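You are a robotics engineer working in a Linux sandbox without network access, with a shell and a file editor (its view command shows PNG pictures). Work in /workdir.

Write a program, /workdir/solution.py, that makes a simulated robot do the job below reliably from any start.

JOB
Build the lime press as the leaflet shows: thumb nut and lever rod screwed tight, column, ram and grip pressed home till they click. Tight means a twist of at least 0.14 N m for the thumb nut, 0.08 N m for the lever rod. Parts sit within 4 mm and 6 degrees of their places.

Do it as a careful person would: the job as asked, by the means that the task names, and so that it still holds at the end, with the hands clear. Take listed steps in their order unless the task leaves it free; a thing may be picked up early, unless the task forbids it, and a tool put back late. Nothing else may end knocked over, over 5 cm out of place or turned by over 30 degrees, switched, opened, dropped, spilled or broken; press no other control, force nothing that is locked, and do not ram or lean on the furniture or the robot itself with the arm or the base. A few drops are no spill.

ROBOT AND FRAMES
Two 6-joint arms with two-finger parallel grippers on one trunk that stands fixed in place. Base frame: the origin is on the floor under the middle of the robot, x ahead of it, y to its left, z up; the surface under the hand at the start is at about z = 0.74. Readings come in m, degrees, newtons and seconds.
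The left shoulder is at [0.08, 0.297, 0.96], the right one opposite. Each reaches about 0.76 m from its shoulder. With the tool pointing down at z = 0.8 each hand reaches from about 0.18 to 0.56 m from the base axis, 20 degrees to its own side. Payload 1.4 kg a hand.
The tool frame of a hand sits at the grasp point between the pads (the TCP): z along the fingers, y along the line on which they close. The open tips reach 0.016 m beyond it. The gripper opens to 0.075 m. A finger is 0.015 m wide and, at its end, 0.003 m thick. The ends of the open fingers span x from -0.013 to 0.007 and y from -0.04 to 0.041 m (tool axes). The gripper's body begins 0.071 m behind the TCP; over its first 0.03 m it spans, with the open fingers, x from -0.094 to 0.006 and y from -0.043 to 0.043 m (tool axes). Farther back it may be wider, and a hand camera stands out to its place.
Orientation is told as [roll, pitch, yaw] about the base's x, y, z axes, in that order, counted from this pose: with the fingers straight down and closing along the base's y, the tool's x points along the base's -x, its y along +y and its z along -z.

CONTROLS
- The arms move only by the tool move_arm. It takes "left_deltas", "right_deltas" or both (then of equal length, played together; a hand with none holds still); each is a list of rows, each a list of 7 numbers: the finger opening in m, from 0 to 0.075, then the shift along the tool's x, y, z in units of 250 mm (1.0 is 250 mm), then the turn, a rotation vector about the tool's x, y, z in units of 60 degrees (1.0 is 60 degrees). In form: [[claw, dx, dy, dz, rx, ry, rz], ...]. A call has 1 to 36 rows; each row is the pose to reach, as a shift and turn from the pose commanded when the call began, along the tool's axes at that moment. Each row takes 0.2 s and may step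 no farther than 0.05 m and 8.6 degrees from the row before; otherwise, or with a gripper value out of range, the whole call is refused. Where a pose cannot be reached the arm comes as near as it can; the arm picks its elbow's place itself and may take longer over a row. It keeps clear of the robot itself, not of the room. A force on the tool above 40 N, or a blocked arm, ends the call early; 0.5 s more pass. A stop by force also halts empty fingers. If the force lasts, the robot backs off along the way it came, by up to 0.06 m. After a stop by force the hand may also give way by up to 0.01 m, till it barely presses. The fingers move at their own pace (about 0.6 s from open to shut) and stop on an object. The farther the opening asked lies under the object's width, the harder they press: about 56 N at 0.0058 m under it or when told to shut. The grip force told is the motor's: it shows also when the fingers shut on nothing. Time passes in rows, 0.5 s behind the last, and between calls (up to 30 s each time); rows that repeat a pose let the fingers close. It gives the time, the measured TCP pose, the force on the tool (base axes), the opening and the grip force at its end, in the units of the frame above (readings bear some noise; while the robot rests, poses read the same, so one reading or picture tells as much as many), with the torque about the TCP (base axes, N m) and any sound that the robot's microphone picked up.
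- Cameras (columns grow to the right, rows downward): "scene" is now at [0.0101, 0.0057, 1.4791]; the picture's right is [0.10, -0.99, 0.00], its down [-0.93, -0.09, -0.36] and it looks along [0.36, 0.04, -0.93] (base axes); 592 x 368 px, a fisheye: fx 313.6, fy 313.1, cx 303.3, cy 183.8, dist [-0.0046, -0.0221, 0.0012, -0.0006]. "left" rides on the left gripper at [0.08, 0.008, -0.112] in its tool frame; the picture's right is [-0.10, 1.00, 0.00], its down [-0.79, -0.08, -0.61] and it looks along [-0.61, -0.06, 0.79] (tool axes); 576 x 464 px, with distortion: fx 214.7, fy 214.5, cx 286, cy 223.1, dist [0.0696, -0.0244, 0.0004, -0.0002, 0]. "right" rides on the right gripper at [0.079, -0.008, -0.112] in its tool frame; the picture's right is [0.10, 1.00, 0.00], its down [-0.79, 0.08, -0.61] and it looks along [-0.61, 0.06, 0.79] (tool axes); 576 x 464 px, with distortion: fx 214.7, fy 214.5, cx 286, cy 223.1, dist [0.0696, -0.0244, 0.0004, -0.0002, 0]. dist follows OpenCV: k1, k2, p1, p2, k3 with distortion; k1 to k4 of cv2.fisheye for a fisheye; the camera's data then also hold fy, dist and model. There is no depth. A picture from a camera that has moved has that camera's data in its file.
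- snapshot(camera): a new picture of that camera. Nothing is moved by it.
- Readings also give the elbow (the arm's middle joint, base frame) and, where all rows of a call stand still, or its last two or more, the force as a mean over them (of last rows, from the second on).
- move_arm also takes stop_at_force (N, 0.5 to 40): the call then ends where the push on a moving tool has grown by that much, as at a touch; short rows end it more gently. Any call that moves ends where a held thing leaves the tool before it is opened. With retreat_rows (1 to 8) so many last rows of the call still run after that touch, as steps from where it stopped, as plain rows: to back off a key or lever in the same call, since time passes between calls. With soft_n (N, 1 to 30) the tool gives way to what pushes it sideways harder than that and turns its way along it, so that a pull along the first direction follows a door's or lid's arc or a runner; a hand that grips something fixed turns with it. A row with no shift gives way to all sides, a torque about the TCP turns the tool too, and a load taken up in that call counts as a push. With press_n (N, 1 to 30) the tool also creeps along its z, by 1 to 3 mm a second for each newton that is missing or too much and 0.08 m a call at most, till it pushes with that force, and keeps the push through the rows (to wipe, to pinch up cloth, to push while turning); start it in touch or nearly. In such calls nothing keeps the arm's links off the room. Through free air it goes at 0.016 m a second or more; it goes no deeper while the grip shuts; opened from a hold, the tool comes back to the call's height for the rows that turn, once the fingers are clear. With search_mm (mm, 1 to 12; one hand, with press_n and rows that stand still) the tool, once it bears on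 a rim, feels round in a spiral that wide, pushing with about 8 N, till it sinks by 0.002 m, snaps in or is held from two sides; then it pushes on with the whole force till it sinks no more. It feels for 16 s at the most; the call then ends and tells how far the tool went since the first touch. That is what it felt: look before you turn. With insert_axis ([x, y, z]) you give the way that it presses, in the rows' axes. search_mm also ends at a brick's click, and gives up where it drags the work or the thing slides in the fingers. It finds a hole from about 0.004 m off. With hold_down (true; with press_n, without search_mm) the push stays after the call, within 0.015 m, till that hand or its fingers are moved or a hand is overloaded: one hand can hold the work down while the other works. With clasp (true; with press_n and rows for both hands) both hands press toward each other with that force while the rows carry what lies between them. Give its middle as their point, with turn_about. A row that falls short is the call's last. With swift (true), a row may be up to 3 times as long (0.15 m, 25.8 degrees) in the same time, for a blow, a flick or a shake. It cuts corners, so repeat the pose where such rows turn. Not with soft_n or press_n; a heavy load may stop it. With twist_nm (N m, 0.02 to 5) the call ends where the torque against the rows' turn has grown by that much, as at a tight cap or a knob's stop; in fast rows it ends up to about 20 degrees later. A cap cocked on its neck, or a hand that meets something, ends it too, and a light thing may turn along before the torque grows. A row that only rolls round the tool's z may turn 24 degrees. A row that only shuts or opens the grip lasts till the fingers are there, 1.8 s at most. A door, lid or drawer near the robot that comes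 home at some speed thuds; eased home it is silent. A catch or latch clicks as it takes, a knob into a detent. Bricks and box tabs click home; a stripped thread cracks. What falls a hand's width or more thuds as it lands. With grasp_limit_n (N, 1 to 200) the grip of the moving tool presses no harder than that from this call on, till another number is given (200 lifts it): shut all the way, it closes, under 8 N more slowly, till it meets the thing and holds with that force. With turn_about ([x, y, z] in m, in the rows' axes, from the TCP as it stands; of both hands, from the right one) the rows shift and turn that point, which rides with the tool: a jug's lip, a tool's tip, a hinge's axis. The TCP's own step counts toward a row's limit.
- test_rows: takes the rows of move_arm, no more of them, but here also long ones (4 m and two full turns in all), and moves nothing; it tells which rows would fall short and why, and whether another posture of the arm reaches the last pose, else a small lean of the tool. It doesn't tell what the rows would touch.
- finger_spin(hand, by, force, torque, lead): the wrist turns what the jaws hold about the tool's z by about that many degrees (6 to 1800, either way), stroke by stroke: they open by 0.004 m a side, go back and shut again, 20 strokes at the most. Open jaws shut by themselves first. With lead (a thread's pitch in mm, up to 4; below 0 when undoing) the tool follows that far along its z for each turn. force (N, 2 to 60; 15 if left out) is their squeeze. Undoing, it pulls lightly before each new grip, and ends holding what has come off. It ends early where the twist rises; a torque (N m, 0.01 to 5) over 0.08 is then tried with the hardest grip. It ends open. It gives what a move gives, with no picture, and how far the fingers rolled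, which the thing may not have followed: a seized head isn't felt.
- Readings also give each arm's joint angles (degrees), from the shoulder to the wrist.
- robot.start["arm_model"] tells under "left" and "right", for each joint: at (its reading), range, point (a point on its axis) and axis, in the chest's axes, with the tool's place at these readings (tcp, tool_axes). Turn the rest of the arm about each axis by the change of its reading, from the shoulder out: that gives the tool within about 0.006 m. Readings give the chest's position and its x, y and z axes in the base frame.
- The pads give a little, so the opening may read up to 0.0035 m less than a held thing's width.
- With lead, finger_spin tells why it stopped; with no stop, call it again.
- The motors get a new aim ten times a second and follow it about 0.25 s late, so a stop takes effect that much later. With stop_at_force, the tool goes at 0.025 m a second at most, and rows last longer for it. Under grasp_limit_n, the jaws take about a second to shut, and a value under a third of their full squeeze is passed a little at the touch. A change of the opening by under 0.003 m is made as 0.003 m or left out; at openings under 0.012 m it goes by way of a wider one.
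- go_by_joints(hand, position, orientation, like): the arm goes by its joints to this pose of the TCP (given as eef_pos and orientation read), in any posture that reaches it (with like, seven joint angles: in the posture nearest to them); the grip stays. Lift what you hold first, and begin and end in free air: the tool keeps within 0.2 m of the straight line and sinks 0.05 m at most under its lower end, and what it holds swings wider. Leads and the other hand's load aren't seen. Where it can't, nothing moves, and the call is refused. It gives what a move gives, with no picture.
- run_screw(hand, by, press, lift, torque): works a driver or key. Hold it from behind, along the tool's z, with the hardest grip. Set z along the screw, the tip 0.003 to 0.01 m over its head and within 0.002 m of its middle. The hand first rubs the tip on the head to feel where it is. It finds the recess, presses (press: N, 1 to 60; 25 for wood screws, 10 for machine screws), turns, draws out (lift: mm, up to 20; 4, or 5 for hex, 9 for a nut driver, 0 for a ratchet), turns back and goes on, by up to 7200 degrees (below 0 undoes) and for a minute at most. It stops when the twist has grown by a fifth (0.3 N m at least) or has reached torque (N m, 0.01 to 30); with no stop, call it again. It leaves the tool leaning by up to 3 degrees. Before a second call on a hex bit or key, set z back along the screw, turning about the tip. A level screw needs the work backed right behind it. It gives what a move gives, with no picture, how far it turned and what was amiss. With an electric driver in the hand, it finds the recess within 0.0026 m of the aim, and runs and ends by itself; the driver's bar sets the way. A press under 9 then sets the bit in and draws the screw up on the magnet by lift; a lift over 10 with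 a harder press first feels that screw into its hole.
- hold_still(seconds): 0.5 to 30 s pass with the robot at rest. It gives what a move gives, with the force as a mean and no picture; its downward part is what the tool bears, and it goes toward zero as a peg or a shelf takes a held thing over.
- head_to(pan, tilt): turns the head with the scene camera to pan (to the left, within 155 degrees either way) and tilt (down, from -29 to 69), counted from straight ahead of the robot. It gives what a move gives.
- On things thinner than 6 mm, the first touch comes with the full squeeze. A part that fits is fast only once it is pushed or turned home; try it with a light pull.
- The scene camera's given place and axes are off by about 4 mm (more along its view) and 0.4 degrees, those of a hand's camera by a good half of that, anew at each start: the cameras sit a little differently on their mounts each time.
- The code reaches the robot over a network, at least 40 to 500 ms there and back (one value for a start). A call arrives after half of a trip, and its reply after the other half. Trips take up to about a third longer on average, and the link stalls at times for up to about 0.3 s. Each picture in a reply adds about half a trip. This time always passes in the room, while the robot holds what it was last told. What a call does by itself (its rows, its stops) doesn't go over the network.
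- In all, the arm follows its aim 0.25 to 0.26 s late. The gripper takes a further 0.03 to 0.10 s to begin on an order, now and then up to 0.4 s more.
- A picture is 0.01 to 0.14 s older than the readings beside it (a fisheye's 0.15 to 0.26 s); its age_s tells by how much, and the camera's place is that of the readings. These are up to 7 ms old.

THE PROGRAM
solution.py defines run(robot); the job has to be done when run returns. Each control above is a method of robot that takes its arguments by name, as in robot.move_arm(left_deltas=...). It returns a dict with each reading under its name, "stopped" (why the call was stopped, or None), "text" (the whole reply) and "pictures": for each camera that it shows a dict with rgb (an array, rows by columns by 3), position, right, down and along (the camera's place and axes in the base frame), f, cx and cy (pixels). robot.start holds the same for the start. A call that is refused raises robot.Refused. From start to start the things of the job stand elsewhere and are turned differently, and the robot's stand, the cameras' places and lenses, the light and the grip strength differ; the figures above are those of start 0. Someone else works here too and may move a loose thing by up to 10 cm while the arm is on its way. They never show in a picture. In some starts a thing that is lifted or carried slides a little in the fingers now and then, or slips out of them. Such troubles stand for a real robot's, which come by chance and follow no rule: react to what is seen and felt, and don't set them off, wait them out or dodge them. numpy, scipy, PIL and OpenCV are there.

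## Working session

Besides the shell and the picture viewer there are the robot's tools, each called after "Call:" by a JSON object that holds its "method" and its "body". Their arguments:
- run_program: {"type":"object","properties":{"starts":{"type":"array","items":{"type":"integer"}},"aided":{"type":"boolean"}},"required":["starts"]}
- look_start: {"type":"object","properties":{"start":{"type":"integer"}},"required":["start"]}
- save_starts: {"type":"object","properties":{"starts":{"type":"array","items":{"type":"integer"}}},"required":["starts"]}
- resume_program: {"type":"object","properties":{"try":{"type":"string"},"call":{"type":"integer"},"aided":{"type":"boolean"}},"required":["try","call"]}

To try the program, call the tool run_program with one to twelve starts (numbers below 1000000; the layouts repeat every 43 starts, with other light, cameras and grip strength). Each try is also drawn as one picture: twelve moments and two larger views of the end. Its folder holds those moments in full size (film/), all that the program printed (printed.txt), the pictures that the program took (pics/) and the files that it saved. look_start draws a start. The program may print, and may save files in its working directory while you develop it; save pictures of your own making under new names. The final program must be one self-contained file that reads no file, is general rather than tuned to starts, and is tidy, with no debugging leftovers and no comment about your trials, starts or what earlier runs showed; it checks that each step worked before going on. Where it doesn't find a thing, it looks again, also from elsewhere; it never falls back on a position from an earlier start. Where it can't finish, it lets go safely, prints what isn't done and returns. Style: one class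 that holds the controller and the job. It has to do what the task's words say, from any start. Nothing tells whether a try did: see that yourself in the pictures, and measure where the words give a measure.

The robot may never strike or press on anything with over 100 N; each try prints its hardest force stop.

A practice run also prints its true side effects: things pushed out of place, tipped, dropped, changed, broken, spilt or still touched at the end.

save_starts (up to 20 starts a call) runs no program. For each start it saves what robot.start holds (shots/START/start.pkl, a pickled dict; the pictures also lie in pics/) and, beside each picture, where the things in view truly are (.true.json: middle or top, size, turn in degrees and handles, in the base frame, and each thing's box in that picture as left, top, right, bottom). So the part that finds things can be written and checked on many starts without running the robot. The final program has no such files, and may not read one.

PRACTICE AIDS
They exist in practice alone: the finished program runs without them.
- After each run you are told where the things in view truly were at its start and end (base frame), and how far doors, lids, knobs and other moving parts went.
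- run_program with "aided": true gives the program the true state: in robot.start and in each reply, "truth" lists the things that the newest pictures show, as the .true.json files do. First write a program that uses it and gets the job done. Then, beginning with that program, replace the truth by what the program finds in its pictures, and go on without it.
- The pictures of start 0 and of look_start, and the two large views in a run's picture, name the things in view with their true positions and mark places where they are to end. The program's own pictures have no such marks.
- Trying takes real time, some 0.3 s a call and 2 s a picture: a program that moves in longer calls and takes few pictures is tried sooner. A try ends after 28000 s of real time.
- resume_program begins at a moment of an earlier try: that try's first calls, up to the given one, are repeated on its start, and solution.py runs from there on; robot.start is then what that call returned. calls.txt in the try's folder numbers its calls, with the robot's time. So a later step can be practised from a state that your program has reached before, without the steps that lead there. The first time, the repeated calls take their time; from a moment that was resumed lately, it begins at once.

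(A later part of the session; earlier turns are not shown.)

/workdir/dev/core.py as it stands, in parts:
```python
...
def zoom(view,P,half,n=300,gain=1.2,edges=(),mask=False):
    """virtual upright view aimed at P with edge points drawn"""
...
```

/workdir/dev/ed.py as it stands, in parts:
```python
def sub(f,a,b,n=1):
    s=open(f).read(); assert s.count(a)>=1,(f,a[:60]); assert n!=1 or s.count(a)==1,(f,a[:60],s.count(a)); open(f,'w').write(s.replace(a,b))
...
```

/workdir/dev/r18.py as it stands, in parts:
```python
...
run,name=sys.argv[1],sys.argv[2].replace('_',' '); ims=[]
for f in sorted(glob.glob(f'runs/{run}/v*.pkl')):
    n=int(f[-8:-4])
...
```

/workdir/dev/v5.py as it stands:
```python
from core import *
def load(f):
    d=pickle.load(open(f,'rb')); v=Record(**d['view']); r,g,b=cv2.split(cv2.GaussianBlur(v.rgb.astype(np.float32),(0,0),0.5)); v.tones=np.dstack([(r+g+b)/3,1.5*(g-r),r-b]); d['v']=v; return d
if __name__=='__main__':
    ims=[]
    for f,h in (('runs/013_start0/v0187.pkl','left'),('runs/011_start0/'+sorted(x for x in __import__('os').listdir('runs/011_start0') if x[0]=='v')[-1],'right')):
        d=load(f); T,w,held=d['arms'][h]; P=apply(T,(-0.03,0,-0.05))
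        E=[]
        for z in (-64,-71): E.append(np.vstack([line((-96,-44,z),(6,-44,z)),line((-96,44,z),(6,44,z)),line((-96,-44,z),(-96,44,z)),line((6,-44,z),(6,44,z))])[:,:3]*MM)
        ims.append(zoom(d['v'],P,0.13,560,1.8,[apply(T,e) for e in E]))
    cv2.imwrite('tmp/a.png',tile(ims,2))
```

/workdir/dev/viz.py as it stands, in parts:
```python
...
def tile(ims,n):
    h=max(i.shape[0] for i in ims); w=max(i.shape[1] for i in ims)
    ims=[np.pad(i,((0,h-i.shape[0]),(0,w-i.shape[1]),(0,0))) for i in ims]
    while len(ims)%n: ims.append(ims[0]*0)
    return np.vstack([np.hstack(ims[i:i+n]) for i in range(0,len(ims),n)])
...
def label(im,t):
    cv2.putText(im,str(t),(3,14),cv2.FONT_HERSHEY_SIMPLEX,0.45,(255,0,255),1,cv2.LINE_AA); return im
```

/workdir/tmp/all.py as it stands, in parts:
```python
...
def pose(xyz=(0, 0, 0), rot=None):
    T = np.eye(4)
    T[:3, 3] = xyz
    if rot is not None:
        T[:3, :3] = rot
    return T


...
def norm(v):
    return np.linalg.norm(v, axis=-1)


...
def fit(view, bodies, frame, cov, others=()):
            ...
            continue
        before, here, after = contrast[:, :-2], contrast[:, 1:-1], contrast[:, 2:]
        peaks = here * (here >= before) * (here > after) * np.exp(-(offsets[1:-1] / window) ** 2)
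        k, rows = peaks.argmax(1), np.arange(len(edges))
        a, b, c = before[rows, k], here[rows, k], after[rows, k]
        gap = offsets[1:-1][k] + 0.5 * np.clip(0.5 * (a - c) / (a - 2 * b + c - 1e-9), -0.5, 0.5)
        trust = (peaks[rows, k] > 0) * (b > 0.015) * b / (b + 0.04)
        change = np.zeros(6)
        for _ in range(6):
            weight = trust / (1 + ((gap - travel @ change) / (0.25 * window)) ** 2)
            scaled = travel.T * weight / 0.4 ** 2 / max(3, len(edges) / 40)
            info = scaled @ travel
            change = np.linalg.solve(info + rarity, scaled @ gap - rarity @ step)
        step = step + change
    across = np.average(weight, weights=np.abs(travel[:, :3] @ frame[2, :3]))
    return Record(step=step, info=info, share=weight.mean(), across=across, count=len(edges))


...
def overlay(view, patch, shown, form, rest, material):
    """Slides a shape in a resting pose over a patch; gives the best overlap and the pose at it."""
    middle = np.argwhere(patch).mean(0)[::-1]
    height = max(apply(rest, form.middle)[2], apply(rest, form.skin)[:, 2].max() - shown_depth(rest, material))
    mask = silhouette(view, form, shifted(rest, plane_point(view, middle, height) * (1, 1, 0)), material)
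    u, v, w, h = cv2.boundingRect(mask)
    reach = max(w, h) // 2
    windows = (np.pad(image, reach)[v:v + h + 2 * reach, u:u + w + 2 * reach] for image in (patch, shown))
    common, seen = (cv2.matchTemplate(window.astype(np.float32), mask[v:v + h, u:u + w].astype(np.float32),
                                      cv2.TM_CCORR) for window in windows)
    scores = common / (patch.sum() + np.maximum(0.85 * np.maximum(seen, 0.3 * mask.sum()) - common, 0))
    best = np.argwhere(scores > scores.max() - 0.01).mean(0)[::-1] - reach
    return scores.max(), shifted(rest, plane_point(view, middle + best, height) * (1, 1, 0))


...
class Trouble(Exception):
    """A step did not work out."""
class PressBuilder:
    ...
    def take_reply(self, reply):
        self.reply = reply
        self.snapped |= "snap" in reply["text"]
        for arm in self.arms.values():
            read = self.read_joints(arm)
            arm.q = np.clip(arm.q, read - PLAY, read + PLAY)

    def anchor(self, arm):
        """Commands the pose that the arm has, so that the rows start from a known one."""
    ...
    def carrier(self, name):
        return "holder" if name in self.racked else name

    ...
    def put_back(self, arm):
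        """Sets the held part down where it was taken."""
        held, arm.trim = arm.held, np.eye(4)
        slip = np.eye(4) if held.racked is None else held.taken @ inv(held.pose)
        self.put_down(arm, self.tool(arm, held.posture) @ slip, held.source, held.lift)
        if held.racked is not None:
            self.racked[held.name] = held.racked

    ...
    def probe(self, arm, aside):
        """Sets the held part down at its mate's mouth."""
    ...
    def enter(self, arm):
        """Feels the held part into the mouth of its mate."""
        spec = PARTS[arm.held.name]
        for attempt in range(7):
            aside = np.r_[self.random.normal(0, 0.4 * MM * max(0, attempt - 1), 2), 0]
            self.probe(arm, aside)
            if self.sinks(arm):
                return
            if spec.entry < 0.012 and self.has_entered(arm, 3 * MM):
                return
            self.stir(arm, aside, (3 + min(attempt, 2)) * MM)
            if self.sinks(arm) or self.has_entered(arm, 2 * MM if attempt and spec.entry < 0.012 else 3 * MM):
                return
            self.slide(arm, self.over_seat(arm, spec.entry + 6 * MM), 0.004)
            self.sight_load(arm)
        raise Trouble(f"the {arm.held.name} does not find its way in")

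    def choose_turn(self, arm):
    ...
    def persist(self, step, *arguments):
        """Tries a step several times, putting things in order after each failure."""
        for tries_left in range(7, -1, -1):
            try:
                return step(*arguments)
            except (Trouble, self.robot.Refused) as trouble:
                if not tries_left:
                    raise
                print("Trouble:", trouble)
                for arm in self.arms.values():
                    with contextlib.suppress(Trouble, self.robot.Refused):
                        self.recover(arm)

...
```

```bash
cd /workdir && cat dev/lg.sh; cat dev/ed.py; grep -v -e '^   swing' -e '^== state' runs/033_start135/log.txt | cut -c1-190 | sed -n '/--- funnel/,/#### fetch/p' | head -120
```

```text
#!/bin/bash
# lg.sh run from-pattern to-pattern [lines] [width]
grep -v "swing\|== state" /workdir/runs/$1/log.txt | sed -n "/$2/,/$3/p" | head -${4:-30} | cut -c1-${5:-170}
def sub(f,a,b,n=1):
    s=open(f).read(); assert s.count(a)>=1,(f,a[:60]); assert n!=1 or s.count(a)==1,(f,a[:60],s.count(a)); open(f,'w').write(s.replace(a,b))
def cut(f,a,b,new):
    s=open(f).read(); i=s.index(a); j=s.index(b,i) if b else len(s); open(f,'w').write(s[:i]+new+s[j:])
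A,B,C,D,F,J,V=['/workdir/'+x for x in('src/a_geo.py','src/b_shapes.py','src/c_vision.py','src/d_job.py','src/e_find.py','src/e_job.py','dev/devbot.py')]
--- funnel  right (0, 35, 0) score 4.3 stop None cpu 0.3 t 346.7
   part 155 funnel error [0.5 0.8 -0.5] -> [0.7 -0.8 0.4] P63/368 ho50/451 fu54/120
!!! trouble 164 INJECTED carry funnel z 94
   search funnel 166 [13.7 -14.8 -13.6]
   found [4.2 -7.2 -13.6] tilt 6 true tilt 0 funnel~0.24 funnel~0.30 funnel~0.32 funnel~0.30 funnel~0.22 funnel~0.22 funnel~0.25 funnel~0.20 funnel~0.25 funnel~0.14
--- funnel  left (0, 25, 0) score 4.6 stop None cpu 0.3 t 416.0
   part 179 funnel error [4.2 -7.2 -13.6] -> [3.4 -7.7 -11.4] P0/0 ho48/271 fu46/168
   HOLD 185 1 funnel same [-2.7 -0.7 -2.2 0.4 2.5 -0.1] error [4.0 -8.5 -7.7] 1 ba0/0 fu53/125 worth 0.54
   HOLD 189 2 funnel slid [3.2 0.1 -13.3 0.2 2.3 -0.1] error [-0.4 0.7 -0.3] 1 ba58/472 ba61/368 fu56/126 fu45/154 ri56/230 ri56/383 worth 0.51
   load 189  est [-10.0 -2.5 66.8 -0.7 1.7 0.6] true [-9.0 -3.0 67.0] yaw 69 tilt 1 ba58/472 ba61/368 fu56/126 fu45/154 ri56/230 ri56/383 worth 0.51
   load 192  est [0.3 -0.6 36.7 0.0 -0.1 0.6] true [1.0 -1.0 37.0] yaw 69 tilt 1 ba59/437 ba60/367 fu57/125 fu58/166 ri56/195 ri56/383 worth 0.58
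   probe 199 [0.1 -0.7 10.7 -0.3 -0.8 0.4] F [-3.2, 1.2, 3.7] w 0.0565
   load 201 touch est [1.2 -0.4 10.8 -0.2 -1.1 0.5] true [1.0 0.0 11.0] yaw 69 tilt 2 ba60/420 ba61/368 fu49/125 fu51/132 ri50/240 ri56/312 worth 0.51
   stir 202 [-0.7 0.5 10.7 0.2 -1.0 0.7] F [0.6, -1.0, 2.6] w 0.0565
   load 204 touch est [-0.3 1.6 10.8 0.4 -0.9 0.8] true [0.0 1.0 12.0] yaw 69 tilt 2 ba58/421 ba63/368 fu50/125 fu50/132 ri52/236 ri56/316 worth 0.51
   load 207  est [-1.0 1.2 13.4 0.6 -1.1 0.5] true [-1.0 1.0 14.0] yaw 69 tilt 2 ba61/424 ba61/368 fu53/125 fu53/136 ri54/239 ri57/320 worth 0.54
   probe 210 [-0.9 -0.1 9.9 0.2 -1.0 0.4] F [-3.1, 2.5, 4.6] w 0.0565
   load 212 touch est [-1.0 -0.5 10.2 -0.1 -0.3 0.5] true [-1.0 -1.0 11.0] yaw 69 tilt 2 ba62/421 ba61/368 fu65/122 fu44/132 ri53/239 ri59/311 worth 0.55
   stir 213 [-0.1 1.3 10.0 0.4 -1.4 0.9] F [-0.4, -0.8, 2.1] w 0.0565
   load 215 touch est [0.3 1.4 10.5 0.3 -1.7 1.0] true [0.0 1.0 12.0] yaw 70 tilt 3 ba59/426 ba63/368 fu58/122 fu50/130 ri53/238 ri57/317 worth 0.54
   load 218  est [0.0 1.5 14.4 0.4 -1.7 0.8] true [0.0 1.0 15.0] yaw 69 tilt 3 ba59/426 ba61/368 fu55/125 fu48/139 ri54/240 ri58/323 worth 0.52
   probe 224 [0.7 -0.4 9.8 0.4 -1.1 0.2] F [-3.5, 3.2, 1.8] w 0.0565
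   load 226 touch est [1.4 -0.4 11.0 0.4 -1.6 0.2] true [1.0 -1.0 12.0] yaw 69 tilt 2 ba60/419 ba62/368 fu49/125 fu48/127 ri52/242 ri58/312 worth 0.50
   stir 227 [-1.9 -0.1 10.2 0.1 -0.7 0.5] F [1.1, -1.9, 1.8] w 0.0565
   load 229 touch est [-2.7 -0.3 10.7 -0.1 0.3 0.6] true [-2.0 0.0 12.0] yaw 69 tilt 1 ba61/420 ba61/368 fu70/123 fu47/126 ri51/240 ri57/312 worth 0.59
   load 232  est [0.8 -0.7 15.3 0.1 -1.4 0.4] true [0.0 -1.0 16.0] yaw 69 tilt 2 ba60/431 ba61/368 fu57/124 fu49/143 ri53/245 ri58/326 worth 0.53
   probe 242 [2.4 -2.3 10.2 0.2 -1.7 0.4] F [-2.3, 1.3, 3.7] w 0.0565
   load 244 touch est [2.6 -2.8 10.6 0.1 -2.0 0.3] true [2.0 -3.0 11.0] yaw 69 tilt 3 ba60/403 ba63/368 fu51/124 fu51/133 ri55/241 ri59/308 worth 0.51
   stir 245 [-1.2 1.0 10.1 0.2 -0.6 0.6] F [0.9, -1.6, 3.1] w 0.0563
   load 247 touch est [-1.6 0.7 10.7 0.1 -0.6 0.5] true [-2.0 1.0 12.0] yaw 69 tilt 1 ba61/420 ba62/368 fu51/125 fu53/129 ri50/240 ri57/316 worth 0.53
   load 250  est [-1.5 1.3 12.9 0.7 -1.0 0.4] true [-2.0 1.0 14.0] yaw 69 tilt 2 ba59/424 ba61/368 fu55/125 fu56/136 ri53/238 ri57/319 worth 0.57
   probe 253 [-0.3 2.5 9.5 0.2 -1.0 0.8] F [-3.1, 1.7, 2.6] w 0.0563
   load 255 touch est [-0.0 2.0 10.6 0.0 -1.0 0.8] true [0.0 2.0 11.0] yaw 70 tilt 2 ba60/420 ba62/368 fu50/125 fu51/129 ri53/235 ri59/314 worth 0.52
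   stir 256 [-2.4 1.2 9.8 0.1 -0.7 0.7] F [1.3, -1.9, 3.0] w 0.0563
   load 258 touch est [-2.2 0.8 10.6 -0.0 -0.5 0.6] true [-2.0 1.0 11.0] yaw 70 tilt 1 ba60/421 ba63/368 fu53/123 fu56/130 ri50/238 ri56/313 worth 0.55
   load 261  est [0.5 0.7 14.0 0.2 -1.0 0.7] true [0.0 0.0 15.0] yaw 70 tilt 2 ba59/426 ba62/368 fu56/124 fu52/142 ri51/243 ri56/322 worth 0.55
   probe 263 [2.6 -3.2 9.8 0.0 -1.5 1.0] F [-3.5, 2.8, 5.0] w 0.0563
   load 265 touch est [2.8 -3.7 10.5 -0.1 -1.6 1.0] true [2.0 -4.0 11.0] yaw 70 tilt 2 ba60/404 ba63/368 fu51/124 fu54/136 ri55/242 ri59/300 worth 0.54
   stir 266 [0.1 -1.4 10.4 0.4 -1.4 0.5] F [0.1, -0.7, 1.8] w 0.0563
   load 268 touch est [-0.0 -1.6 10.9 0.4 -1.5 0.5] true [0.0 -2.0 12.0] yaw 70 tilt 2 ba62/425 ba62/368 fu53/124 fu52/129 ri53/240 ri60/313 worth 0.53
   load 271  est [-0.4 0.4 13.4 0.4 -1.3 0.6] true [-1.0 0.0 14.0] yaw 70 tilt 2 ba60/428 ba62/368 fu55/124 fu53/138 ri51/244 ri57/322 worth 0.55
   probe 282 [2.8 0.1 9.6 -0.1 -1.5 0.5] F [-2.9, 1.0, 3.5] w 0.0563
   load 284 touch est [2.9 0.1 10.8 -0.1 -1.7 0.5] true [3.0 0.0 11.0] yaw 70 tilt 2 ba61/422 ba62/368 fu49/124 fu56/126 ri49/244 ri56/313 worth 0.53
   stir 285 [-0.2 1.3 10.3 0.4 -0.8 0.6] F [0.9, -1.3, 0.9] w 0.0563
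   load 287 touch est [0.2 1.5 10.8 0.4 -0.7 0.7] true [0.0 1.0 12.0] yaw 70 tilt 2 ba60/423 ba63/368 fu53/125 fu50/130 ri51/240 ri56/313 worth 0.52
   load 290  est [1.4 0.8 15.5 0.4 -1.5 0.6] true [1.0 0.0 16.0] yaw 70 tilt 2 ba59/429 ba63/368 fu54/125 fu49/142 ri53/245 ri56/327 worth 0.51
!!! trouble 290 the funnel does not find its way in
   load 296  est [-0.7 -0.5 51.2 0.4 -1.4 0.3] true [-1.0 -1.0 52.0] yaw 85 tilt 2 ba51/436 ba60/346 fu55/127 fu48/166 ri57/215 ri59/377 worth 0.52
   load 299  est [1.9 -1.6 37.4 -0.1 -1.3 1.1] true [2.0 -2.0 38.0] yaw 86 tilt 2 ba51/430 ba61/346 fu59/127 fu57/162 ri53/196 ri58/377 worth 0.58
   probe 304 [1.3 -0.7 11.0 -0.1 -1.2 0.3] F [-1.7, 0.5, 3.8] w 0.0563
   load 306 touch est [1.9 -0.5 11.2 -0.1 -1.5 0.2] true [2.0 0.0 12.0] yaw 85 tilt 2 ba55/419 ba60/346 fu47/124 fu55/130 ri53/250 ri60/308 worth 0.52
   stir 307 [-0.8 -0.6 11.1 0.3 -1.0 0.3] F [2.0, -1.9, 3.4] w 0.0563
   load 309 touch est [-0.4 -0.3 11.1 0.3 -1.2 0.3] true [-1.0 0.0 11.0] yaw 85 tilt 2 ba56/420 ba60/346 fu50/125 fu57/133 ri52/250 ri61/309 worth 0.54
   load 312  est [-0.5 0.4 16.2 0.2 -1.0 0.3] true [-1.0 0.0 17.0] yaw 85 tilt 2 ba57/422 ba60/372 fu54/124 fu54/144 ri52/251 ri60/325 worth 0.53
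   probe 315 [0.2 -0.7 10.3 0.1 -0.9 0.9] F [-1.4, 0.3, 3.5] w 0.0563
   load 317 touch est [0.7 -1.2 11.1 -0.1 -1.2 0.8] true [0.0 -1.0 11.0] yaw 86 tilt 2 ba56/418 ba61/371 fu49/124 fu57/131 ri50/251 ri62/309 worth 0.53
   stir 318 [-2.1 0.6 10.8 0.4 -0.9 0.3] F [0.1, -1.0, 2.2] w 0.0563
   load 320 touch est [-1.5 0.6 11.1 0.2 -0.8 0.3] true [-2.0 1.0 12.0] yaw 85 tilt 1 ba54/421 ba61/371 fu50/124 fu59/130 ri51/247 ri62/311 worth 0.54
   load 323  est [-1.1 -0.8 15.0 0.5 -0.9 0.3] true [-1.0 -1.0 15.0] yaw 85 tilt 2 ba56/422 ba60/371 fu51/124 fu60/141 ri52/250 ri61/319 worth 0.55
   probe 326 [0.2 -0.2 10.3 0.6 -1.1 0.2] F [-2.8, 1.0, 2.9] w 0.0563
   load 328 touch est [0.5 -0.9 11.3 0.5 -1.4 0.2] true [0.0 -1.0 12.0] yaw 85 tilt 2 ba57/420 ba60/371 fu48/123 fu58/130 ri50/251 ri61/311 worth 0.53
   stir 329 [-2.1 -0.1 10.9 0.4 -0.7 0.2] F [0.0, -2.2, 3.4] w 0.0563
   load 331 touch est [-2.4 -0.4 11.1 0.3 -0.1 0.2] true [-2.0 -1.0 12.0] yaw 85 tilt 1 ba58/420 ba61/371 fu50/124 fu55/129 ri47/248 ri60/308 worth 0.53
   load 334  est [-0.1 -0.5 14.7 0.2 -0.9 0.3] true [0.0 -1.0 15.0] yaw 85 tilt 2 ba55/422 ba59/371 fu54/124 fu57/142 ri49/252 ri60/318 worth 0.55
   probe 341 [0.8 -0.2 9.9 0.5 -1.7 0.6] F [-1.6, 0.3, 4.8] w 0.0563
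   load 343 touch est [1.0 -0.8 11.1 0.5 -1.8 0.6] true [0.0 -1.0 12.0] yaw 86 tilt 3 ba56/422 ba60/371 fu46/124 fu57/127 ri51/249 ri62/307 worth 0.52
   stir 344 [-1.3 -1.5 10.5 0.0 -0.7 0.3] F [1.4, -0.4, 1.9] w 0.0563
   load 346 touch est [-1.2 -2.3 10.9 -0.3 -0.3 0.2] true [-1.0 -2.0 12.0] yaw 85 tilt 1 ba56/420 ba59/371 fu54/124 fu61/131 ri50/248 ri61/307 worth 0.58
   load 349  est [-1.4 0.7 16.2 0.4 -0.4 0.2] true [-1.0 1.0 17.0] yaw 85 tilt 1 ba56/425 ba59/371 fu57/124 fu54/145 ri53/250 ri58/326 worth 0.55
   probe 355 [-0.9 -1.7 10.1 0.3 -1.2 0.3] F [-3.9, 2.6, 3.7] w 0.0563
   load 357 touch est [-0.4 -2.1 10.9 0.3 -1.5 0.3] true [-1.0 -2.0 11.0] yaw 86 tilt 2 ba56/424 ba58/370 fu51/123 fu59/131 ri51/247 ri59/305 worth 0.55
   stir 358 [-2.9 -0.2 10.7 0.3 -0.8 0.3] F [0.4, -2.1, 3.3] w 0.0561
   load 360 touch est [-3.3 -0.6 10.9 0.0 0.2 0.2] true [-3.0 -1.0 12.0] yaw 86 tilt 1 ba57/426 ba59/370 fu60/124 fu58/133 ri51/247 ri60/308 worth 0.59
   load 363  est [0.3 1.0 14.2 0.5 -0.7 0.1] true [0.0 1.0 15.0] yaw 86 tilt 2 ba56/425 ba60/371 fu58/124 fu56/141 ri52/253 ri60/317 worth 0.57
   probe 374 [1.0 -0.2 10.0 0.7 -1.5 0.7] F [-3.0, 2.0, 4.1] w 0.0561
   load 376 touch est [0.8 -1.3 11.0 0.6 -1.6 0.7] true [1.0 -2.0 12.0] yaw 86 tilt 2 ba55/429 ba58/371 fu56/124 fu56/127 ri50/249 ri62/308 worth 0.56
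   stir 377 [0.1 -1.1 10.4 0.2 -0.9 0.1] F [0.3, -2.5, 2.4] w 0.0561
   load 379 touch est [0.1 -1.8 10.6 0.2 -1.1 -0.1] true [0.0 -2.0 11.0] yaw 86 tilt 2 ba56/425 ba59/370 fu54/122 fu49/132 ri50/250 ri61/308 worth 0.52
   load 382  est [-1.0 0.6 13.2 0.8 -1.0 0.3] true [-1.0 0.0 14.0] yaw 86 tilt 2 ba55/424 ba58/371 fu56/124 fu61/137 ri55/250 ri61/315 worth 0.59
   probe 385 [1.9 -4.7 10.0 0.1 -1.0 0.7] F [-4.1, 2.3, 4.0] w 0.0561
   load 387 touch est [1.9 -4.8 11.1 0.1 -1.2 0.6] true [2.0 -5.0 12.0] yaw 87 tilt 2 ba54/422 ba59/371 fu54/124 fu57/135 ri52/240 ri62/300 worth 0.56
   stir 388 [-0.3 -5.2 9.9 -0.6 -1.0 0.3] F [2.2, -2.9, 1.7] w 0.0556
   HOLD 390 2 funnel slid [0.0 -0.0 -0.4 0.6 2.9 -0.5] error [-0.0 0.2 -0.2] 2 ba56/423 ba59/371 fu62/122 fu62/134 ri52/237 ri61/291 worth 0.63
   load 390 touch est [-1.6 -6.6 10.8 -2.1 1.6 0.4] true [-1.0 -6.0 11.0] yaw 88 tilt 2 ba56/423 ba59/371 fu62/122 fu62/134 ri52/237 ri61/291 worth 0.63
   load 393  est [2.7 -0.3 16.8 -0.5 -1.4 0.0] true [2.0 0.0 17.0] yaw 88 tilt 2 ba56/432 ba59/371 fu60/121 fu56/141 ri52/250 ri57/328 worth 0.57
!!! trouble 393 the funnel does not find its way in
   load 399  est [3.0 -0.7 53.4 -0.2 -1.7 0.5] true [2.0 -1.0 54.0] yaw 58 tilt 3 ba51/415 ba61/345 fu54/129 fu50/165 ri54/280 ri54/385 worth 0.52
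   load 402  est [1.1 -1.2 36.2 -0.5 -1.1 0.1] true [0.0 -1.0 37.0] yaw 57 tilt 2 ba58/450 ba61/348 fu53/130 fu55/164 ri52/201 ri52/386 worth 0.54
   probe 414 [1.3 -0.6 11.0 -0.1 -1.6 0.6] F [-2.4, 1.0, 4.3] w 0.0556
   load 416 touch est [1.5 -1.2 11.3 -0.4 -1.8 0.5] true [1.0 -1.0 12.0] yaw 58 tilt 2 ba58/440 ba61/348 fu52/124 fu61/125 ri52/214 ri54/315 worth 0.57
   stir 417 [0.4 -0.5 11.1 -0.1 -1.1 0.3] F [0.4, -1.7, 2.2] w 0.0556
   load 419 touch est [0.6 -0.6 11.3 -0.3 -1.3 0.3] true [0.0 -1.0 12.0] yaw 58 tilt 2 ba59/441 ba62/348 fu51/124 fu57/125 ri51/214 ri55/319 worth 0.56
   load 422  est [0.5 0.7 15.4 0.2 -0.9 0.5] true [0.0 1.0 16.0] yaw 58 tilt 2 ba58/438 ba62/348 fu59/122 fu56/139 ri53/223 ri53/329 worth 0.57
   probe 428 [1.4 -0.7 10.3 -0.2 -1.1 0.4] F [-3.2, 3.2, 2.9] w 0.0556
   load 430 touch est [1.7 -1.1 11.2 -0.4 -1.3 0.4] true [1.0 -1.0 12.0] yaw 58 tilt 2 ba59/441 ba62/347 fu54/124 fu60/126 ri51/215 ri56/316 worth 0.57
   stir 431 [-0.6 1.4 11.0 0.2 -1.0 0.6] F [0.8, -0.1, 2.0] w 0.0556
   load 433 touch est [-0.5 1.2 11.3 0.1 -1.0 0.5] true [-1.0 1.0 12.0] yaw 58 tilt 2 ba59/446 ba62/347 fu53/123 fu56/128 ri52/222 ri53/320 worth 0.55
   load 436  est [0.1 1.1 15.1 0.3 -0.9 0.5] true [-1.0 1.0 16.0] yaw 58 tilt 2 ba58/439 ba62/348 fu59/123 fu54/140 ri53/221 ri55/321 worth 0.57
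   probe 438 [0.9 0.2 10.3 0.3 -1.4 0.6] F [-1.7, 2.2, 4.2] w 0.0556
   load 440 touch est [1.5 -0.3 11.5 0.1 -1.7 0.8] true [0.0 0.0 12.0] yaw 58 tilt 2 ba57/444 ba63/348 fu54/123 fu60/125 ri51/216 ri56/316 worth 0.59
   stir 441 [-1.4 2.0 11.0 0.4 -0.7 0.7] F [-0.1, -1.7, 2.7] w 0.0556
   load 443 touch est [-1.0 1.6 11.6 0.4 -0.8 0.7] true [-2.0 1.0 13.0] yaw 58 tilt 2 ba60/446 ba63/348 fu53/123 fu58/128 ri53/222 ri54/318 worth 0.56
   load 446  est [0.5 1.1 14.8 0.5 -0.8 0.8] true [0.0 1.0 16.0] yaw 58 tilt 2 ba58/438 ba62/348 fu58/123 fu57/134 ri53/223 ri55/320 worth 0.57
   probe 453 [1.5 0.9 10.8 0.2 -1.5 1.1] F [-1.7, 1.5, 4.7] w 0.0556
   load 455 touch est [1.6 -0.0 11.5 0.0 -1.8 1.1] true [1.0 0.0 12.0] yaw 59 tilt 3 ba59/442 ba61/348 fu53/123 fu60/126 ri52/220 ri58/316 worth 0.57
   stir 456 [-1.7 1.0 11.2 0.4 -0.8 0.6] F [0.9, -1.3, 1.2] w 0.0556
   load 458 touch est [-1.4 0.4 11.6 0.3 -0.8 0.6] true [-2.0 0.0 13.0] yaw 58 tilt 2 ba58/444 ba62/348 fu51/122 fu51/129 ri53/212 ri55/318 worth 0.52
   load 461  est [-1.3 0.9 13.8 0.5 -0.7 0.6] true [-2.0 1.0 15.0] yaw 58 tilt 2 ba59/437 ba63/348 fu58/123 fu54/139 ri52/218 ri54/324 worth 0.56
   probe 469 [2.0 -0.2 10.6 0.2 -1.7 0.8] F [-3.8, 2.7, 3.2] w 0.0556
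   load 471 touch est [2.4 -0.5 11.6 0.1 -1.9 0.9] true [1.0 -1.0 12.0] yaw 58 tilt 3 ba59/442 ba62/348 fu54/123 fu59/124 ri51/217 ri58/317 worth 0.57
   stir 472 [-0.4 1.6 11.3 0.4 -0.9 0.7] F [-0.3, -0.5, 0.6] w 0.0556
   load 474 touch est [-0.2 1.3 11.6 0.3 -0.9 0.7] true [-1.0 1.0 13.0] yaw 58 tilt 2 ba58/444 ba62/348 fu51/123 fu54/125 ri52/222 ri56/319 worth 0.53
   load 477  est [2.2 1.2 16.5 0.5 -1.3 0.9] true [1.0 1.0 18.0] yaw 58 tilt 2 ba58/438 ba62/348 fu57/122 fu52/137 ri53/228 ri55/327 worth 0.54
   probe 482 [1.6 1.7 10.4 -0.4 -1.1 0.8] F [-3.0, 0.9, 3.4] w 0.0556
   load 484 touch est [1.9 1.5 11.2 -0.7 -1.4 0.8] true [1.0 2.0 12.0] yaw 58 tilt 2 ba59/451 ba62/348 fu51/123 fu61/129 ri53/226 ri56/317 worth 0.57
   stir 485 [0.3 5.0 10.2 0.8 -1.4 0.9] F [0.3, -0.5, 1.0] w 0.0556
   load 487 touch est [0.7 5.4 10.6 1.1 -1.5 1.0] true [0.0 5.0 12.0] yaw 59 tilt 2 ba59/455 ba62/348 fu57/122 fu55/121 ri51/230 ri56/319 worth 0.57
   load 490  est [1.3 0.3 15.7 0.4 -1.4 0.8] true [1.0 0.0 17.0] yaw 58 tilt 2 ba58/437 ba62/348 fu56/122 fu53/138 ri53/222 ri55/323 worth 0.55
   probe 500 [3.2 1.9 10.4 -0.3 -1.0 0.7] F [-1.2, 0.4, 4.2] w 0.0556
   load 502 touch est [3.8 1.3 11.0 -0.5 -1.2 0.7] true [3.0 1.0 12.0] yaw 58 tilt 2 ba58/451 ba63/348 fu52/122 fu51/128 ri54/227 ri57/319 worth 0.51
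```

```bash
cd /workdir && dev/lg.sh 033_start136 "--- funnel" "fetch only" 32 150; echo; dev/lg.sh 033_start137 "--- ring" "fetch only" 22 150; echo; dev/lg.sh 033_start134 "--- ram" "fetch only" 20 150; cat dev/v7.py
```

```text
--- funnel  right (0, 35, 0) score 4.3 stop None cpu 0.3 t 342.8
   part 151 funnel error [-1.0 -0.4 -0.1] -> [0.3 -1.0 -0.2] P64/429 ho54/371 fu42/142
   >> 155 ['stopped in row 7 (right hand): the held thing left the tool; the commanded pose is now the measured one']
!!! trouble 156 the right arm fell short: stopped in row 7 (right hand): the held thing left the tool; the commanded pose is now the measured one
   search funnel 158 [2.3 -3.0 -0.2]
   found [0.9 -0.2 -0.2] tilt 4 true tilt 4 funnel~0.19 funnel~0.19 funnel~0.16 funnel~0.25 funnel~0.18 funnel~0.16 funnel~0.17 funnel~0.18 funnel~0.1
--- funnel  right (0, 35, 0) score 4.1 stop None cpu 0.3 t 422.2
   part 172 funnel error [0.9 -0.2 -0.2] -> [0.2 0.2 -0.4] P0/0 ho50/331 fu53/171
!!! trouble 185 INJECTED carry funnel z 106
   search funnel 187 [5.2 -25.8 -5.4]
   found [-67.9 208.4 50.9] tilt 5 true tilt 18 funnel~0.29 funnel~0.41 funnel~0.34 funnel~0.31 funnel~0.28 funnel~0.31 funnel~0.32 funnel~0.31 funnel
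--- funnel  left (0, 25, 0) score 3.7 stop None cpu 0.3 t 656.3
   part 235 funnel error [-67.9 208.4 50.9] -> [-69.9 207.1 49.5] P43/394 fu36/139
!!! trouble 241 the fingers missed the funnel
   search funnel 243 None
   found [-69.0 210.6 50.9] tilt 6 true tilt 18 funnel~0.27 funnel~0.32 funnel~0.35 funnel~0.33 funnel~0.33 funnel~0.29 funnel~0.35 funnel~0.23 funnel
--- funnel  left (0, 25, 0) score 3.6 stop None cpu 0.3 t 875.0
   part 292 funnel error [-69.0 210.6 50.9] -> [-73.9 213.9 51.1] P45/365 fu34/162
!!! trouble 296 the fingers missed the funnel
   search funnel 298 None
   found [-67.7 207.1 50.9] tilt 6 true tilt 18 funnel~0.39 funnel~0.35 funnel~0.30 funnel~0.27 funnel~0.32 funnel~0.30 funnel~0.34 funnel~0.33 funnel
--- funnel  right (0, 35, 0) score 3.5 stop None cpu 0.3 t 1094.1
   part 348 funnel error [-67.7 207.1 50.9] -> [-71.2 197.6 51.4] P51/379 fu47/174
--- funnel  right (0, 35, 0) score 3.7 stop None cpu 0.3 t 1102.2
   part 350 funnel error [-71.2 197.6 51.4] -> [-67.8 195.9 53.5] P53/404 fu46/173
!!! trouble 359 the fingers missed the funnel
   search funnel 361 None
   found [-68.5 208.0 50.9] tilt 5 true tilt 18 funnel~0.34 funnel~0.34 funnel~0.38 funnel~0.32 funnel~0.30 funnel~0.32 funnel~0.30 funnel~0.27 funnel
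--- funnel  right (0, 35, 0) score 3.5 stop None cpu 0.3 t 1322.5
   part 411 funnel error [-68.5 208.0 50.9] -> [-74.8 200.1 51.4] P52/373 fu48/175
--- funnel  right (0, 35, 0) score 3.6 stop None cpu 0.3 t 1330.9
   part 413 funnel error [-74.8 200.1 51.4] -> [-75.0 199.4 53.8] P52/366 fu49/172

--- ring arm  left (0, 45, 270) score 2.8 stop [330.3 449.2 0.0 0.0] cpu 1.1 t 421.8
   part 157 ring arm error [1.0 1.2 0.0] -> [0.2 1.7 -0.3] P0/0 ri62/392
   >> 162 ['stopped in row 7 (left hand): the held thing left the tool; the commanded pose is now the measured one']
!!! trouble 163 the left arm fell short: stopped in row 7 (left hand): the held thing left the tool; the commanded pose is now the measured one
   search ring arm 165 [0.2 -1.3 -0.3]
   found [2.5 0.4 -0.0] tilt 0 true tilt 0 ring arm~0.18 ring arm~0.19 ring arm~0.14 ring arm~0.25 ring arm~0.18 ring arm~0.22 ring arm~0.09 ring arm~
   SKEW [-0.1 1.2 0.1 8.5 0.0 8.5]
--- ring arm  left (1, 45, 0) score 2.4 stop None cpu 1.3 t 496.3
   part 177 ring arm error [2.5 0.4 -0.0] -> [0.5 1.7 0.1] P0/0 ri54/400
   >> 193 ['heard: thud']
!!! trouble 194 INJECTED carry ring arm z 230
   search ring arm 196 [80.5 144.7 -9.9]
   found [-33.3 -14.5 35.0] tilt 90 true tilt 17 ring arm~0.24 ring arm~0.22 ring arm~0.20 ring arm~0.21 ring arm~0.23 ring arm~0.25 ring arm~0.16 rin
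   SKEW [0.1 0.8 0.0 6.0 -0.0 -10.4]
--- ring arm  left (2, -30, 180) score -0.6 stop [322.7 -21.1 90.0 90.0] cpu 3.2 t 647.0
   part 214 ring arm error [-33.3 -14.5 35.0] -> [-33.3 -14.5 35.0] P54/259 ri22/316 P54/259 ri24/230
!!! trouble 214 the ring arm is not where it was
   search ring arm 215 [-33.3 -14.5 35.0]
   found [-38.4 -5.4 35.0] tilt 90 true tilt 17 ring arm~0.30 ring arm~0.25 ring arm~0.35 ring arm~0.27 ring arm~0.28 ring arm~0.26 ring arm~0.24 ring
   SKEW [-0.4 -3.6 0.9 -26.6 2.5 -1.7]
--- ring arm  left (2, -30, 180) score -1.3 stop [322.7 -21.1 90.0 90.0] cpu 2.8 t 758.6
   part 231 ring arm error [-38.4 -5.4 35.0] -> [-38.4 -5.4 35.0] P47/401 ri19/364 P47/401 ri23/257

--- ram  right (0, 35, 0) score 5.0 stop None cpu 0.2 t 2069.2
   part 844 ram error [-3.7 2.1 0.7] -> [-1.1 -1.7 0.0] P0/0 ho41/326 ra52/107
!!! trouble 856 INJECTED carry ram z 141
   search ram 858 [-46.1 -24.7 41.0]
!!! trouble 959 the ram is nowhere to be seen
   search ram 959 [-46.1 -24.7 41.0]
   found [17.1 -6.9 -8.6] tilt 87 true tilt 100 ram~0.22 ram~0.33 ram~0.30 ram~0.18 ram~0.35 ram~0.33 ram~0.35 ram~0.21 ram~0.17 ram~0.34
!!! trouble 970 neither hand can bring the ram to its place
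   search ram 970 [17.1 -6.9 -8.6]
   found [17.5 -7.5 -8.6] tilt 87 true tilt 100 ram~0.36 ram~0.25 ram~0.26 ram~0.33 ram~0.25 ram~0.35 ram~0.33 ram~0.20 ram~0.28 ram~0.32
!!! trouble 979 neither hand can bring the ram to its place
   search ram 979 [17.5 -7.5 -8.6]
   found [16.9 -5.3 -8.6] tilt 87 true tilt 100 ram~0.22 ram~0.25 ram~0.20 ram~0.28 ram~0.43 ram~0.34 ram~0.29 ram~0.21 ram~0.28 ram~0.33
!!! trouble 988 neither hand can bring the ram to its place
   search ram 988 [16.9 -5.3 -8.6]
   found [-23.1 18.3 27.0] tilt 180 true tilt 100 ram~0.25 ram~0.26 ram~0.27 ram~0.25 ram~0.21 ram~0.37 ram~0.31 ram~0.22 ram~0.25 ram~0.30
!!! trouble 997 neither hand can bring the ram to its place
   search ram 997 [-23.1 18.3 27.0]
   found [16.2 -5.7 -8.6] tilt 87 true tilt 100 ram~0.35 ram~0.26 ram~0.26 ram~0.40 ram~0.19 ram~0.37 ram~0.41 ram~0.25 ram~0.23 ram~0.37
!!! trouble 1006 neither hand can bring the ram to its place
from v5 import *
def show(run,n,name,half=0.05,size=380,gain=1.5,draw=True):
    d=load(f"runs/{run}/v{n:04d}.pkl"); v=d['v']
    T=d['things'].get(name)
    for h,(tool,w,held) in d['arms'].items():
        if held and held['name']==name: T=tool@held['pose']
    E=visible_edges(v,[(SHAPES[name],T)],[(SHAPES[k],P) for k,P in d['things'].items() if k!=name])
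    return label(zoom(v,apply(T,SHAPES[name].middle),half,size,gain,[E] if draw else []),f'{run} {n} {name}')
if __name__=='__main__':
    a=sys.argv[1:]; draw=a[0]!='-'; a=a[0 if draw else 1:]
    cv2.imwrite('tmp/a.png',tile([show(x.split(':')[0],int(x.split(':')[1]),x.split(':')[2].replace('_',' '),*map(float,x.split(':')[3:]),draw=draw) for x in a],4))
```

```bash
cd /workdir && export OMP_NUM_THREADS=1 OPENBLAS_NUM_THREADS=1; cat dev/v5.py dev/off.py | head -80; cat > dev/v20.py <<'E'
from v5 import *
import glob,re
# v20.py run:name:n0:n1 ... : closest hand views of the true thing between calls n0..n1
out=[]
for x in sys.argv[1:]:
    run,name,n0,n1=x.split(':'); name=name.replace('_',' '); c=[]
    for f in sorted(glob.glob(f'runs/{run}/v*.pkl')):
        n=int(f[-8:-4])
        if int(n0)<=n<=int(n1):
            d=load(f)
            if d['side']!='scene' and name in d['truth']:
                t=d['truth'][name]; c.append((norm(d['v'].pose[:3,3]-t['centre']),n,d,t))
    c.sort(key=lambda a:a[0]); used=set()
    for _,n,d,t in c:
        if d['side'] in used: continue
        used.add(d['side']); out.append(label(zoom(d['v'],np.array(t['centre']),0.09,380,1.3,[]),f'{run} {n} {name} tilt {t["tilt"]}'))
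cv2.imwrite('tmp/a.png',tile(out,4))
E
python3 dev/v20.py 033_start136:funnel:187:300 033_start137:ring_arm:196:240 033_start134:ram:858:1000 033_start142:column:40:80
```

```text
from core import *
def load(f):
    d=pickle.load(open(f,'rb')); v=Record(**d['view']); r,g,b=cv2.split(cv2.GaussianBlur(v.rgb.astype(np.float32),(0,0),0.5)); v.tones=np.dstack([(r+g+b)/3,1.5*(g-r),r-b]); d['v']=v; return d
if __name__=='__main__':
    ims=[]
    for f,h in (('runs/013_start0/v0187.pkl','left'),('runs/011_start0/'+sorted(x for x in __import__('os').listdir('runs/011_start0') if x[0]=='v')[-1],'right')):
        d=load(f); T,w,held=d['arms'][h]; P=apply(T,(-0.03,0,-0.05))
        E=[]
        for z in (-64,-71): E.append(np.vstack([line((-96,-44,z),(6,-44,z)),line((-96,44,z),(6,44,z)),line((-96,-44,z),(-96,44,z)),line((6,-44,z),(6,44,z))])[:,:3]*MM)
        ims.append(zoom(d['v'],P,0.13,560,1.8,[apply(T,e) for e in E]))
    cv2.imwrite('tmp/a.png',tile(ims,2))
"""offline access to logged views with the state at their time"""
from v5 import *
import copy, collections, os
exec(open('/workdir/dev/devbot.py').read().replace("open('log.txt', 'w')","open('/dev/null','w')"))
def upgrade(s):
    s.handled=getattr(s,'handled',set())
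    if hasattr(s,'lost'): return
    s.lost=set(); s.bench=s.things.get('base'); s.racked={n:IN_HOLDER[n] for n in s.racked}; s.built={n:inv(s.bench)@s.things[n] for n in s.built}
    for a in s.arms.values():
        if getattr(a,'held',None): a.held.taken=a.held.pose
def case(f):
    d=load(f); s=PressBuilder.__new__(PressBuilder); vars(s).update(d['state']); s.reply=d['widths']; d['s']=s; upgrade(s); d['f']=f[5:-4]
    if d['side']!='scene': d['v'].arm=s.arms[d['side']]
    return d
def cases(pattern,why=''):
    for f in sorted(glob.glob(f'runs/{pattern}/v*.pkl')):
        d=pickle.load(open(f,'rb'))
        if why in d.get('why',''): yield case(f)
def true_base(s):
    b=s.things['base']; return upright(round(b[0,3]/0.05+0.1)*0.05-0.005,round((b[1,3]-0.03)/0.05)*0.05+0.03,TABLE)
def err(d,n,T=None):
    s=d['s']; t=d['truth'].get(n)
    if t is None: return None
    T=s.places()[n] if T is None else T
    return (apply(inv(s.things['base'])@T,SHAPES[n].middle)-apply(inv(true_base(s)),t['centre']))*1e3
def state(run,tag):
    s=PressBuilder.__new__(PressBuilder); vars(s).update(pickle.load(open(sorted(glob.glob(f'runs/{run}/state_{tag}*.pkl'))[0],'rb'))); s.reply={'left_gripper_width':.075,'right_gripper_width':.075}; upgrade(s); return s
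```

View /workdir/tmp/a.png

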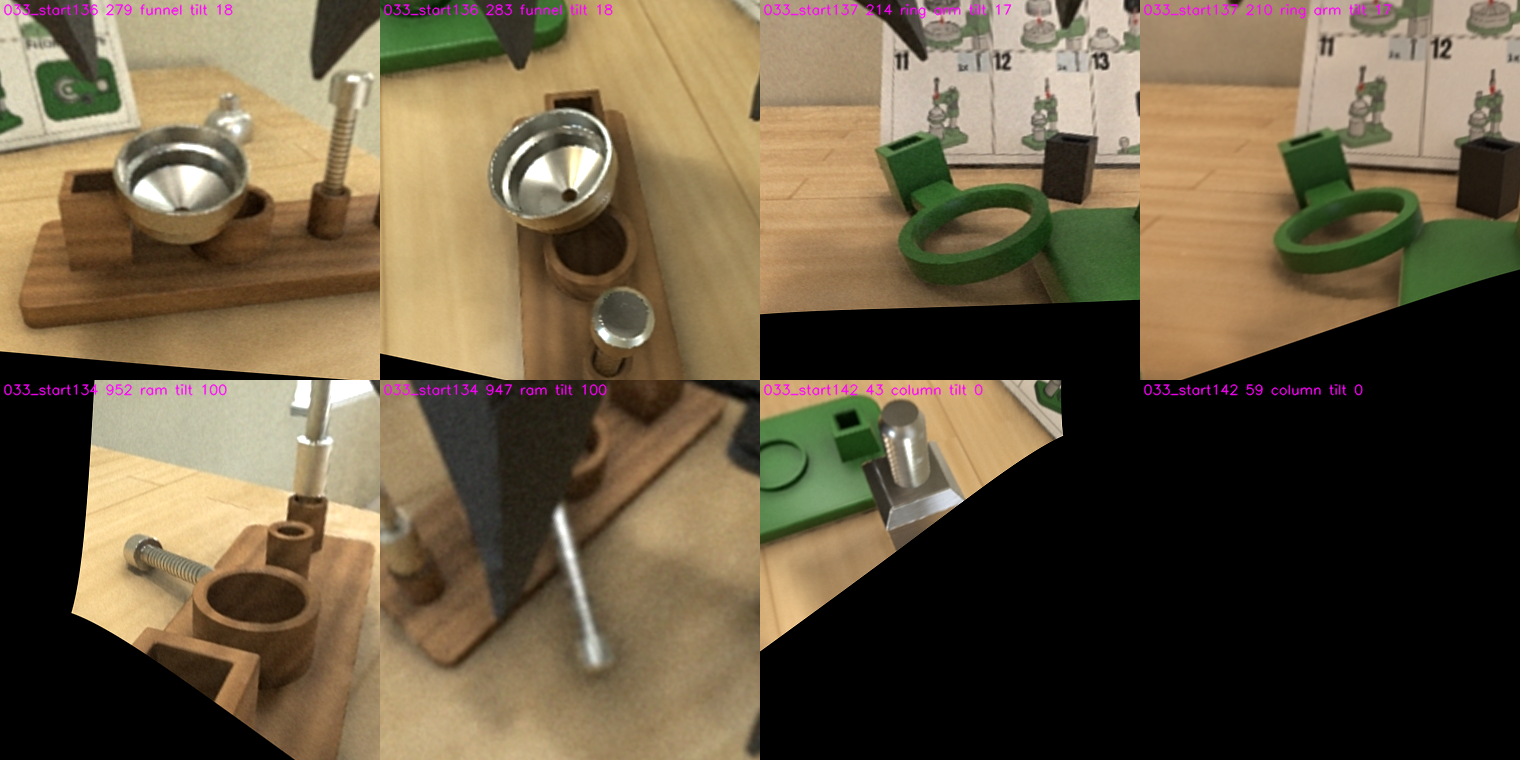

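```bash
cd /workdir/dev && cat > e42.py <<'E'
from ed import *
sub(C,'''    u, v, w, h = cv2.boundingRect(mask)
''','''    if not mask.any():
        return -1, rest
    u, v, w, h = cv2.boundingRect(mask)
''')
sub(J,'''        for _ in range(6):
            if self.carrier(name) in self.lost:''','''        for arm in self.arms.values():
            if arm.held:
                self.put_back(arm)
        for _ in range(6):
            if self.carrier(name) in self.lost:''')
sub(J,'''        """Feels the held part into the mouth of its mate."""''','''        """Feels the held part into the mouth of its mate; a shallow one that stays high is left to sink by itself."""''')
sub(J,'''        raise Trouble(f"the {arm.held.name} does not find its way in")
''','''        if spec.entry > 0.012:
            raise Trouble(f"the {arm.held.name} does not find its way in")
        self.probe(arm, 0)
''')
sub(J,'''            except (Trouble, self.robot.Refused) as trouble:
                if not tries_left:''','''            except Exception as trouble:
                if not tries_left:''')
sub(J,'''        except (Trouble, self.robot.Refused) as trouble:
            print(f"Giving''','''        except Exception as trouble:
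            print(f"Giving''')
sub(J,'contextlib.suppress(Trouble, self.robot.Refused)','contextlib.suppress(Exception)',2)
E
python3 e42.py; cat build.sh x13.py r20.py core.py | head -90
```

```text
#!/bin/bash
# build.sh experiment.py [state.pkl]
cd /workdir; cat src/[a-z]_*.py dev/devbot.py > solution.py
if [ -n "$2" ]; then n=$(basename $2 .pkl | sed 's/.*_//'); echo "BLOB='$(base64 -w0 $2)'; CALL=$n" >> solution.py; else echo "BLOB=None" >> solution.py; fi
cat $1 >> solution.py; python3 -m py_compile solution.py
def run(robot):
    s = begin(robot)
    try: s.build()
    except Exception: log(traceback.format_exc()); print('CRASH')
    print('built', len(s.built)); s.save('end'); s.overview(); log('END', s.reply['time_s'], {n: s.true_off(n) for n in PARTS})
"""replay the recognition of searches: r20.py pattern [name]"""
from off import *
import re
for run in sorted(glob.glob(f'runs/{sys.argv[1]}')):
    lines=open(run+'/log.txt').read().split('\n')
    eps=[(m.group(1),int(m.group(2))) for l in lines if (m:=re.match(r'   search ([a-z ]+?) (\d+)',l))]
    files=sorted(glob.glob(run+'/v*.pkl'))
    for name,n0 in eps:
        if len(sys.argv)>2 and name!=sys.argv[2]: continue
        ds=[]
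        for f in files:
            if int(f[-8:-4])<=n0: continue
            d=case(f)
            if 'search' not in d['why']: break
            ds.append(d)
        if not ds or name not in ds[0]['s'].handled: continue
        groups=[]
        for d in ds:
            if d['side']=='scene' or not groups or groups[-1][-1]['side']!='left' or d['side']=='left': groups.append([d])
            else: groups[-1].append(d)
        out=[]; t0=time.process_time()
        for g in groups:
            d=g[0]; s=d['s']
            if d['side']=='scene':
                G=s.guesses(d['v'],name); truth=d['truth'].get(name); out.append('S%d'%len(G)+(' top %.0fmm'%norm(err(d,name,G[0].pose)) if G and truth else '')); continue
            views=[x['v'] for x in g]; v=views[0]
            ray=v.pose[:3,:3]@inv(v.arm.mount)[:3,:3]@np.array([-0.26,0,0.966]); spot=v.pose[:3,3]+ray*(0.76-v.pose[2,3])/ray[2]
            near=[x for x in G+[y for v in views for y in s.guesses(v,name)] if norm(apply(x.pose,SHAPES[name].middle)-spot)<0.18]
            b=s.best_guess(name,near,views); d['truth']={name:truth}
            out.append('-' if b.pose is None else '%.2f/%.2f%s tilt %.0f az %.0f e%.0f'%(b.score,b.share,'!'*int(b.sure),tilt_of(b.pose)/DEG,np.arctan2(b.pose[1,2],b.pose[0,2])/DEG,norm(err(d,name,b.pose)) if truth else -1))
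        print(run[5:],name,n0,truth and (truth['tilt'],truth['yaw']),'cpu %.0f'%(time.process_time()-t0),' | '.join(out),flush=True)
"""loads the src files into one namespace"""
import glob,pickle,sys,time
_src=''.join(open(_f).read() for _f in sorted(glob.glob('/workdir/src/[a-z]_*.py'))); open('/workdir/tmp/all.py','w').write(_src); exec(compile(_src,'/workdir/tmp/all.py','exec'))
np.set_printoptions(precision=3,suppress=True,linewidth=200)
def tile(ims,n):
    h=max(i.shape[0] for i in ims); w=max(i.shape[1] for i in ims)
    ims=[np.pad(i,((0,h-i.shape[0]),(0,w-i.shape[1]),(0,0))) for i in ims]
    while len(ims)%n: ims.append(ims[0]*0)
    return np.vstack([np.hstack(ims[i:i+n]) for i in range(0,len(ims),n)])
def label(im,t,y=14):
    cv2.putText(im,str(t),(3,y),cv2.FONT_HERSHEY_SIMPLEX,0.45,(255,0,255),1,cv2.LINE_AA); return im
def zoom(view,P,half,n=300,gain=1.2,edges=(),mask=False):
    """virtual upright view aimed at P with edge points drawn"""
    c=view.pose[:3,3]; z=np.array(P)-c; D=norm(z); z=z/D
    x=np.cross(z,UP) if abs(z[2])<0.97 else view.pose[:3,0]*(1 if view.fisheye else -1); x=x-z*(x@z); x/=norm(x); y=np.cross(z,x)
    a,b=np.meshgrid(*[((np.arange(n)+.5)/n*2-1)*half]*2)
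    m=project(view,apply(inv(view.pose),P+a[...,None]*x+b[...,None]*y)).astype(np.float32)
    im=np.clip(cv2.remap(np.ascontiguousarray(view.rgb[...,::-1]),m,None,cv2.INTER_CUBIC)*gain,0,255).astype(np.uint8)
    if mask:
        f=cv2.remap(view.free,m,None,cv2.INTER_NEAREST); im[cv2.Canny(f*255,50,100)>0]=(255,255,0)
    for E,col in zip(edges,((255,0,255),(0,255,255),(0,0,255),(255,128,0))):
        v=E[:,:3]-c; u=np.stack([v@x,v@y],1)/(v@z)[:,None]*D/half*n/2+n/2-0.5
        for p in u: cv2.circle(im,tuple(np.round(p*8).astype(int)),5,col,-1,cv2.LINE_AA,3)
    return im
def read_pose(r,h): return pose(r[h+'_eef_pos'],Rotation.from_euler('xyz',r[h+'_orientation'],degrees=True).as_matrix()@np.diag([-1.,1,-1]))
import json
def truth_file(s,cam='scene'):
    T=json.load(open(f'/workdir/shots/{s}/pics/000_{cam}.true.json')); return [v for v in T.values() if isinstance(v,list)][0]
```

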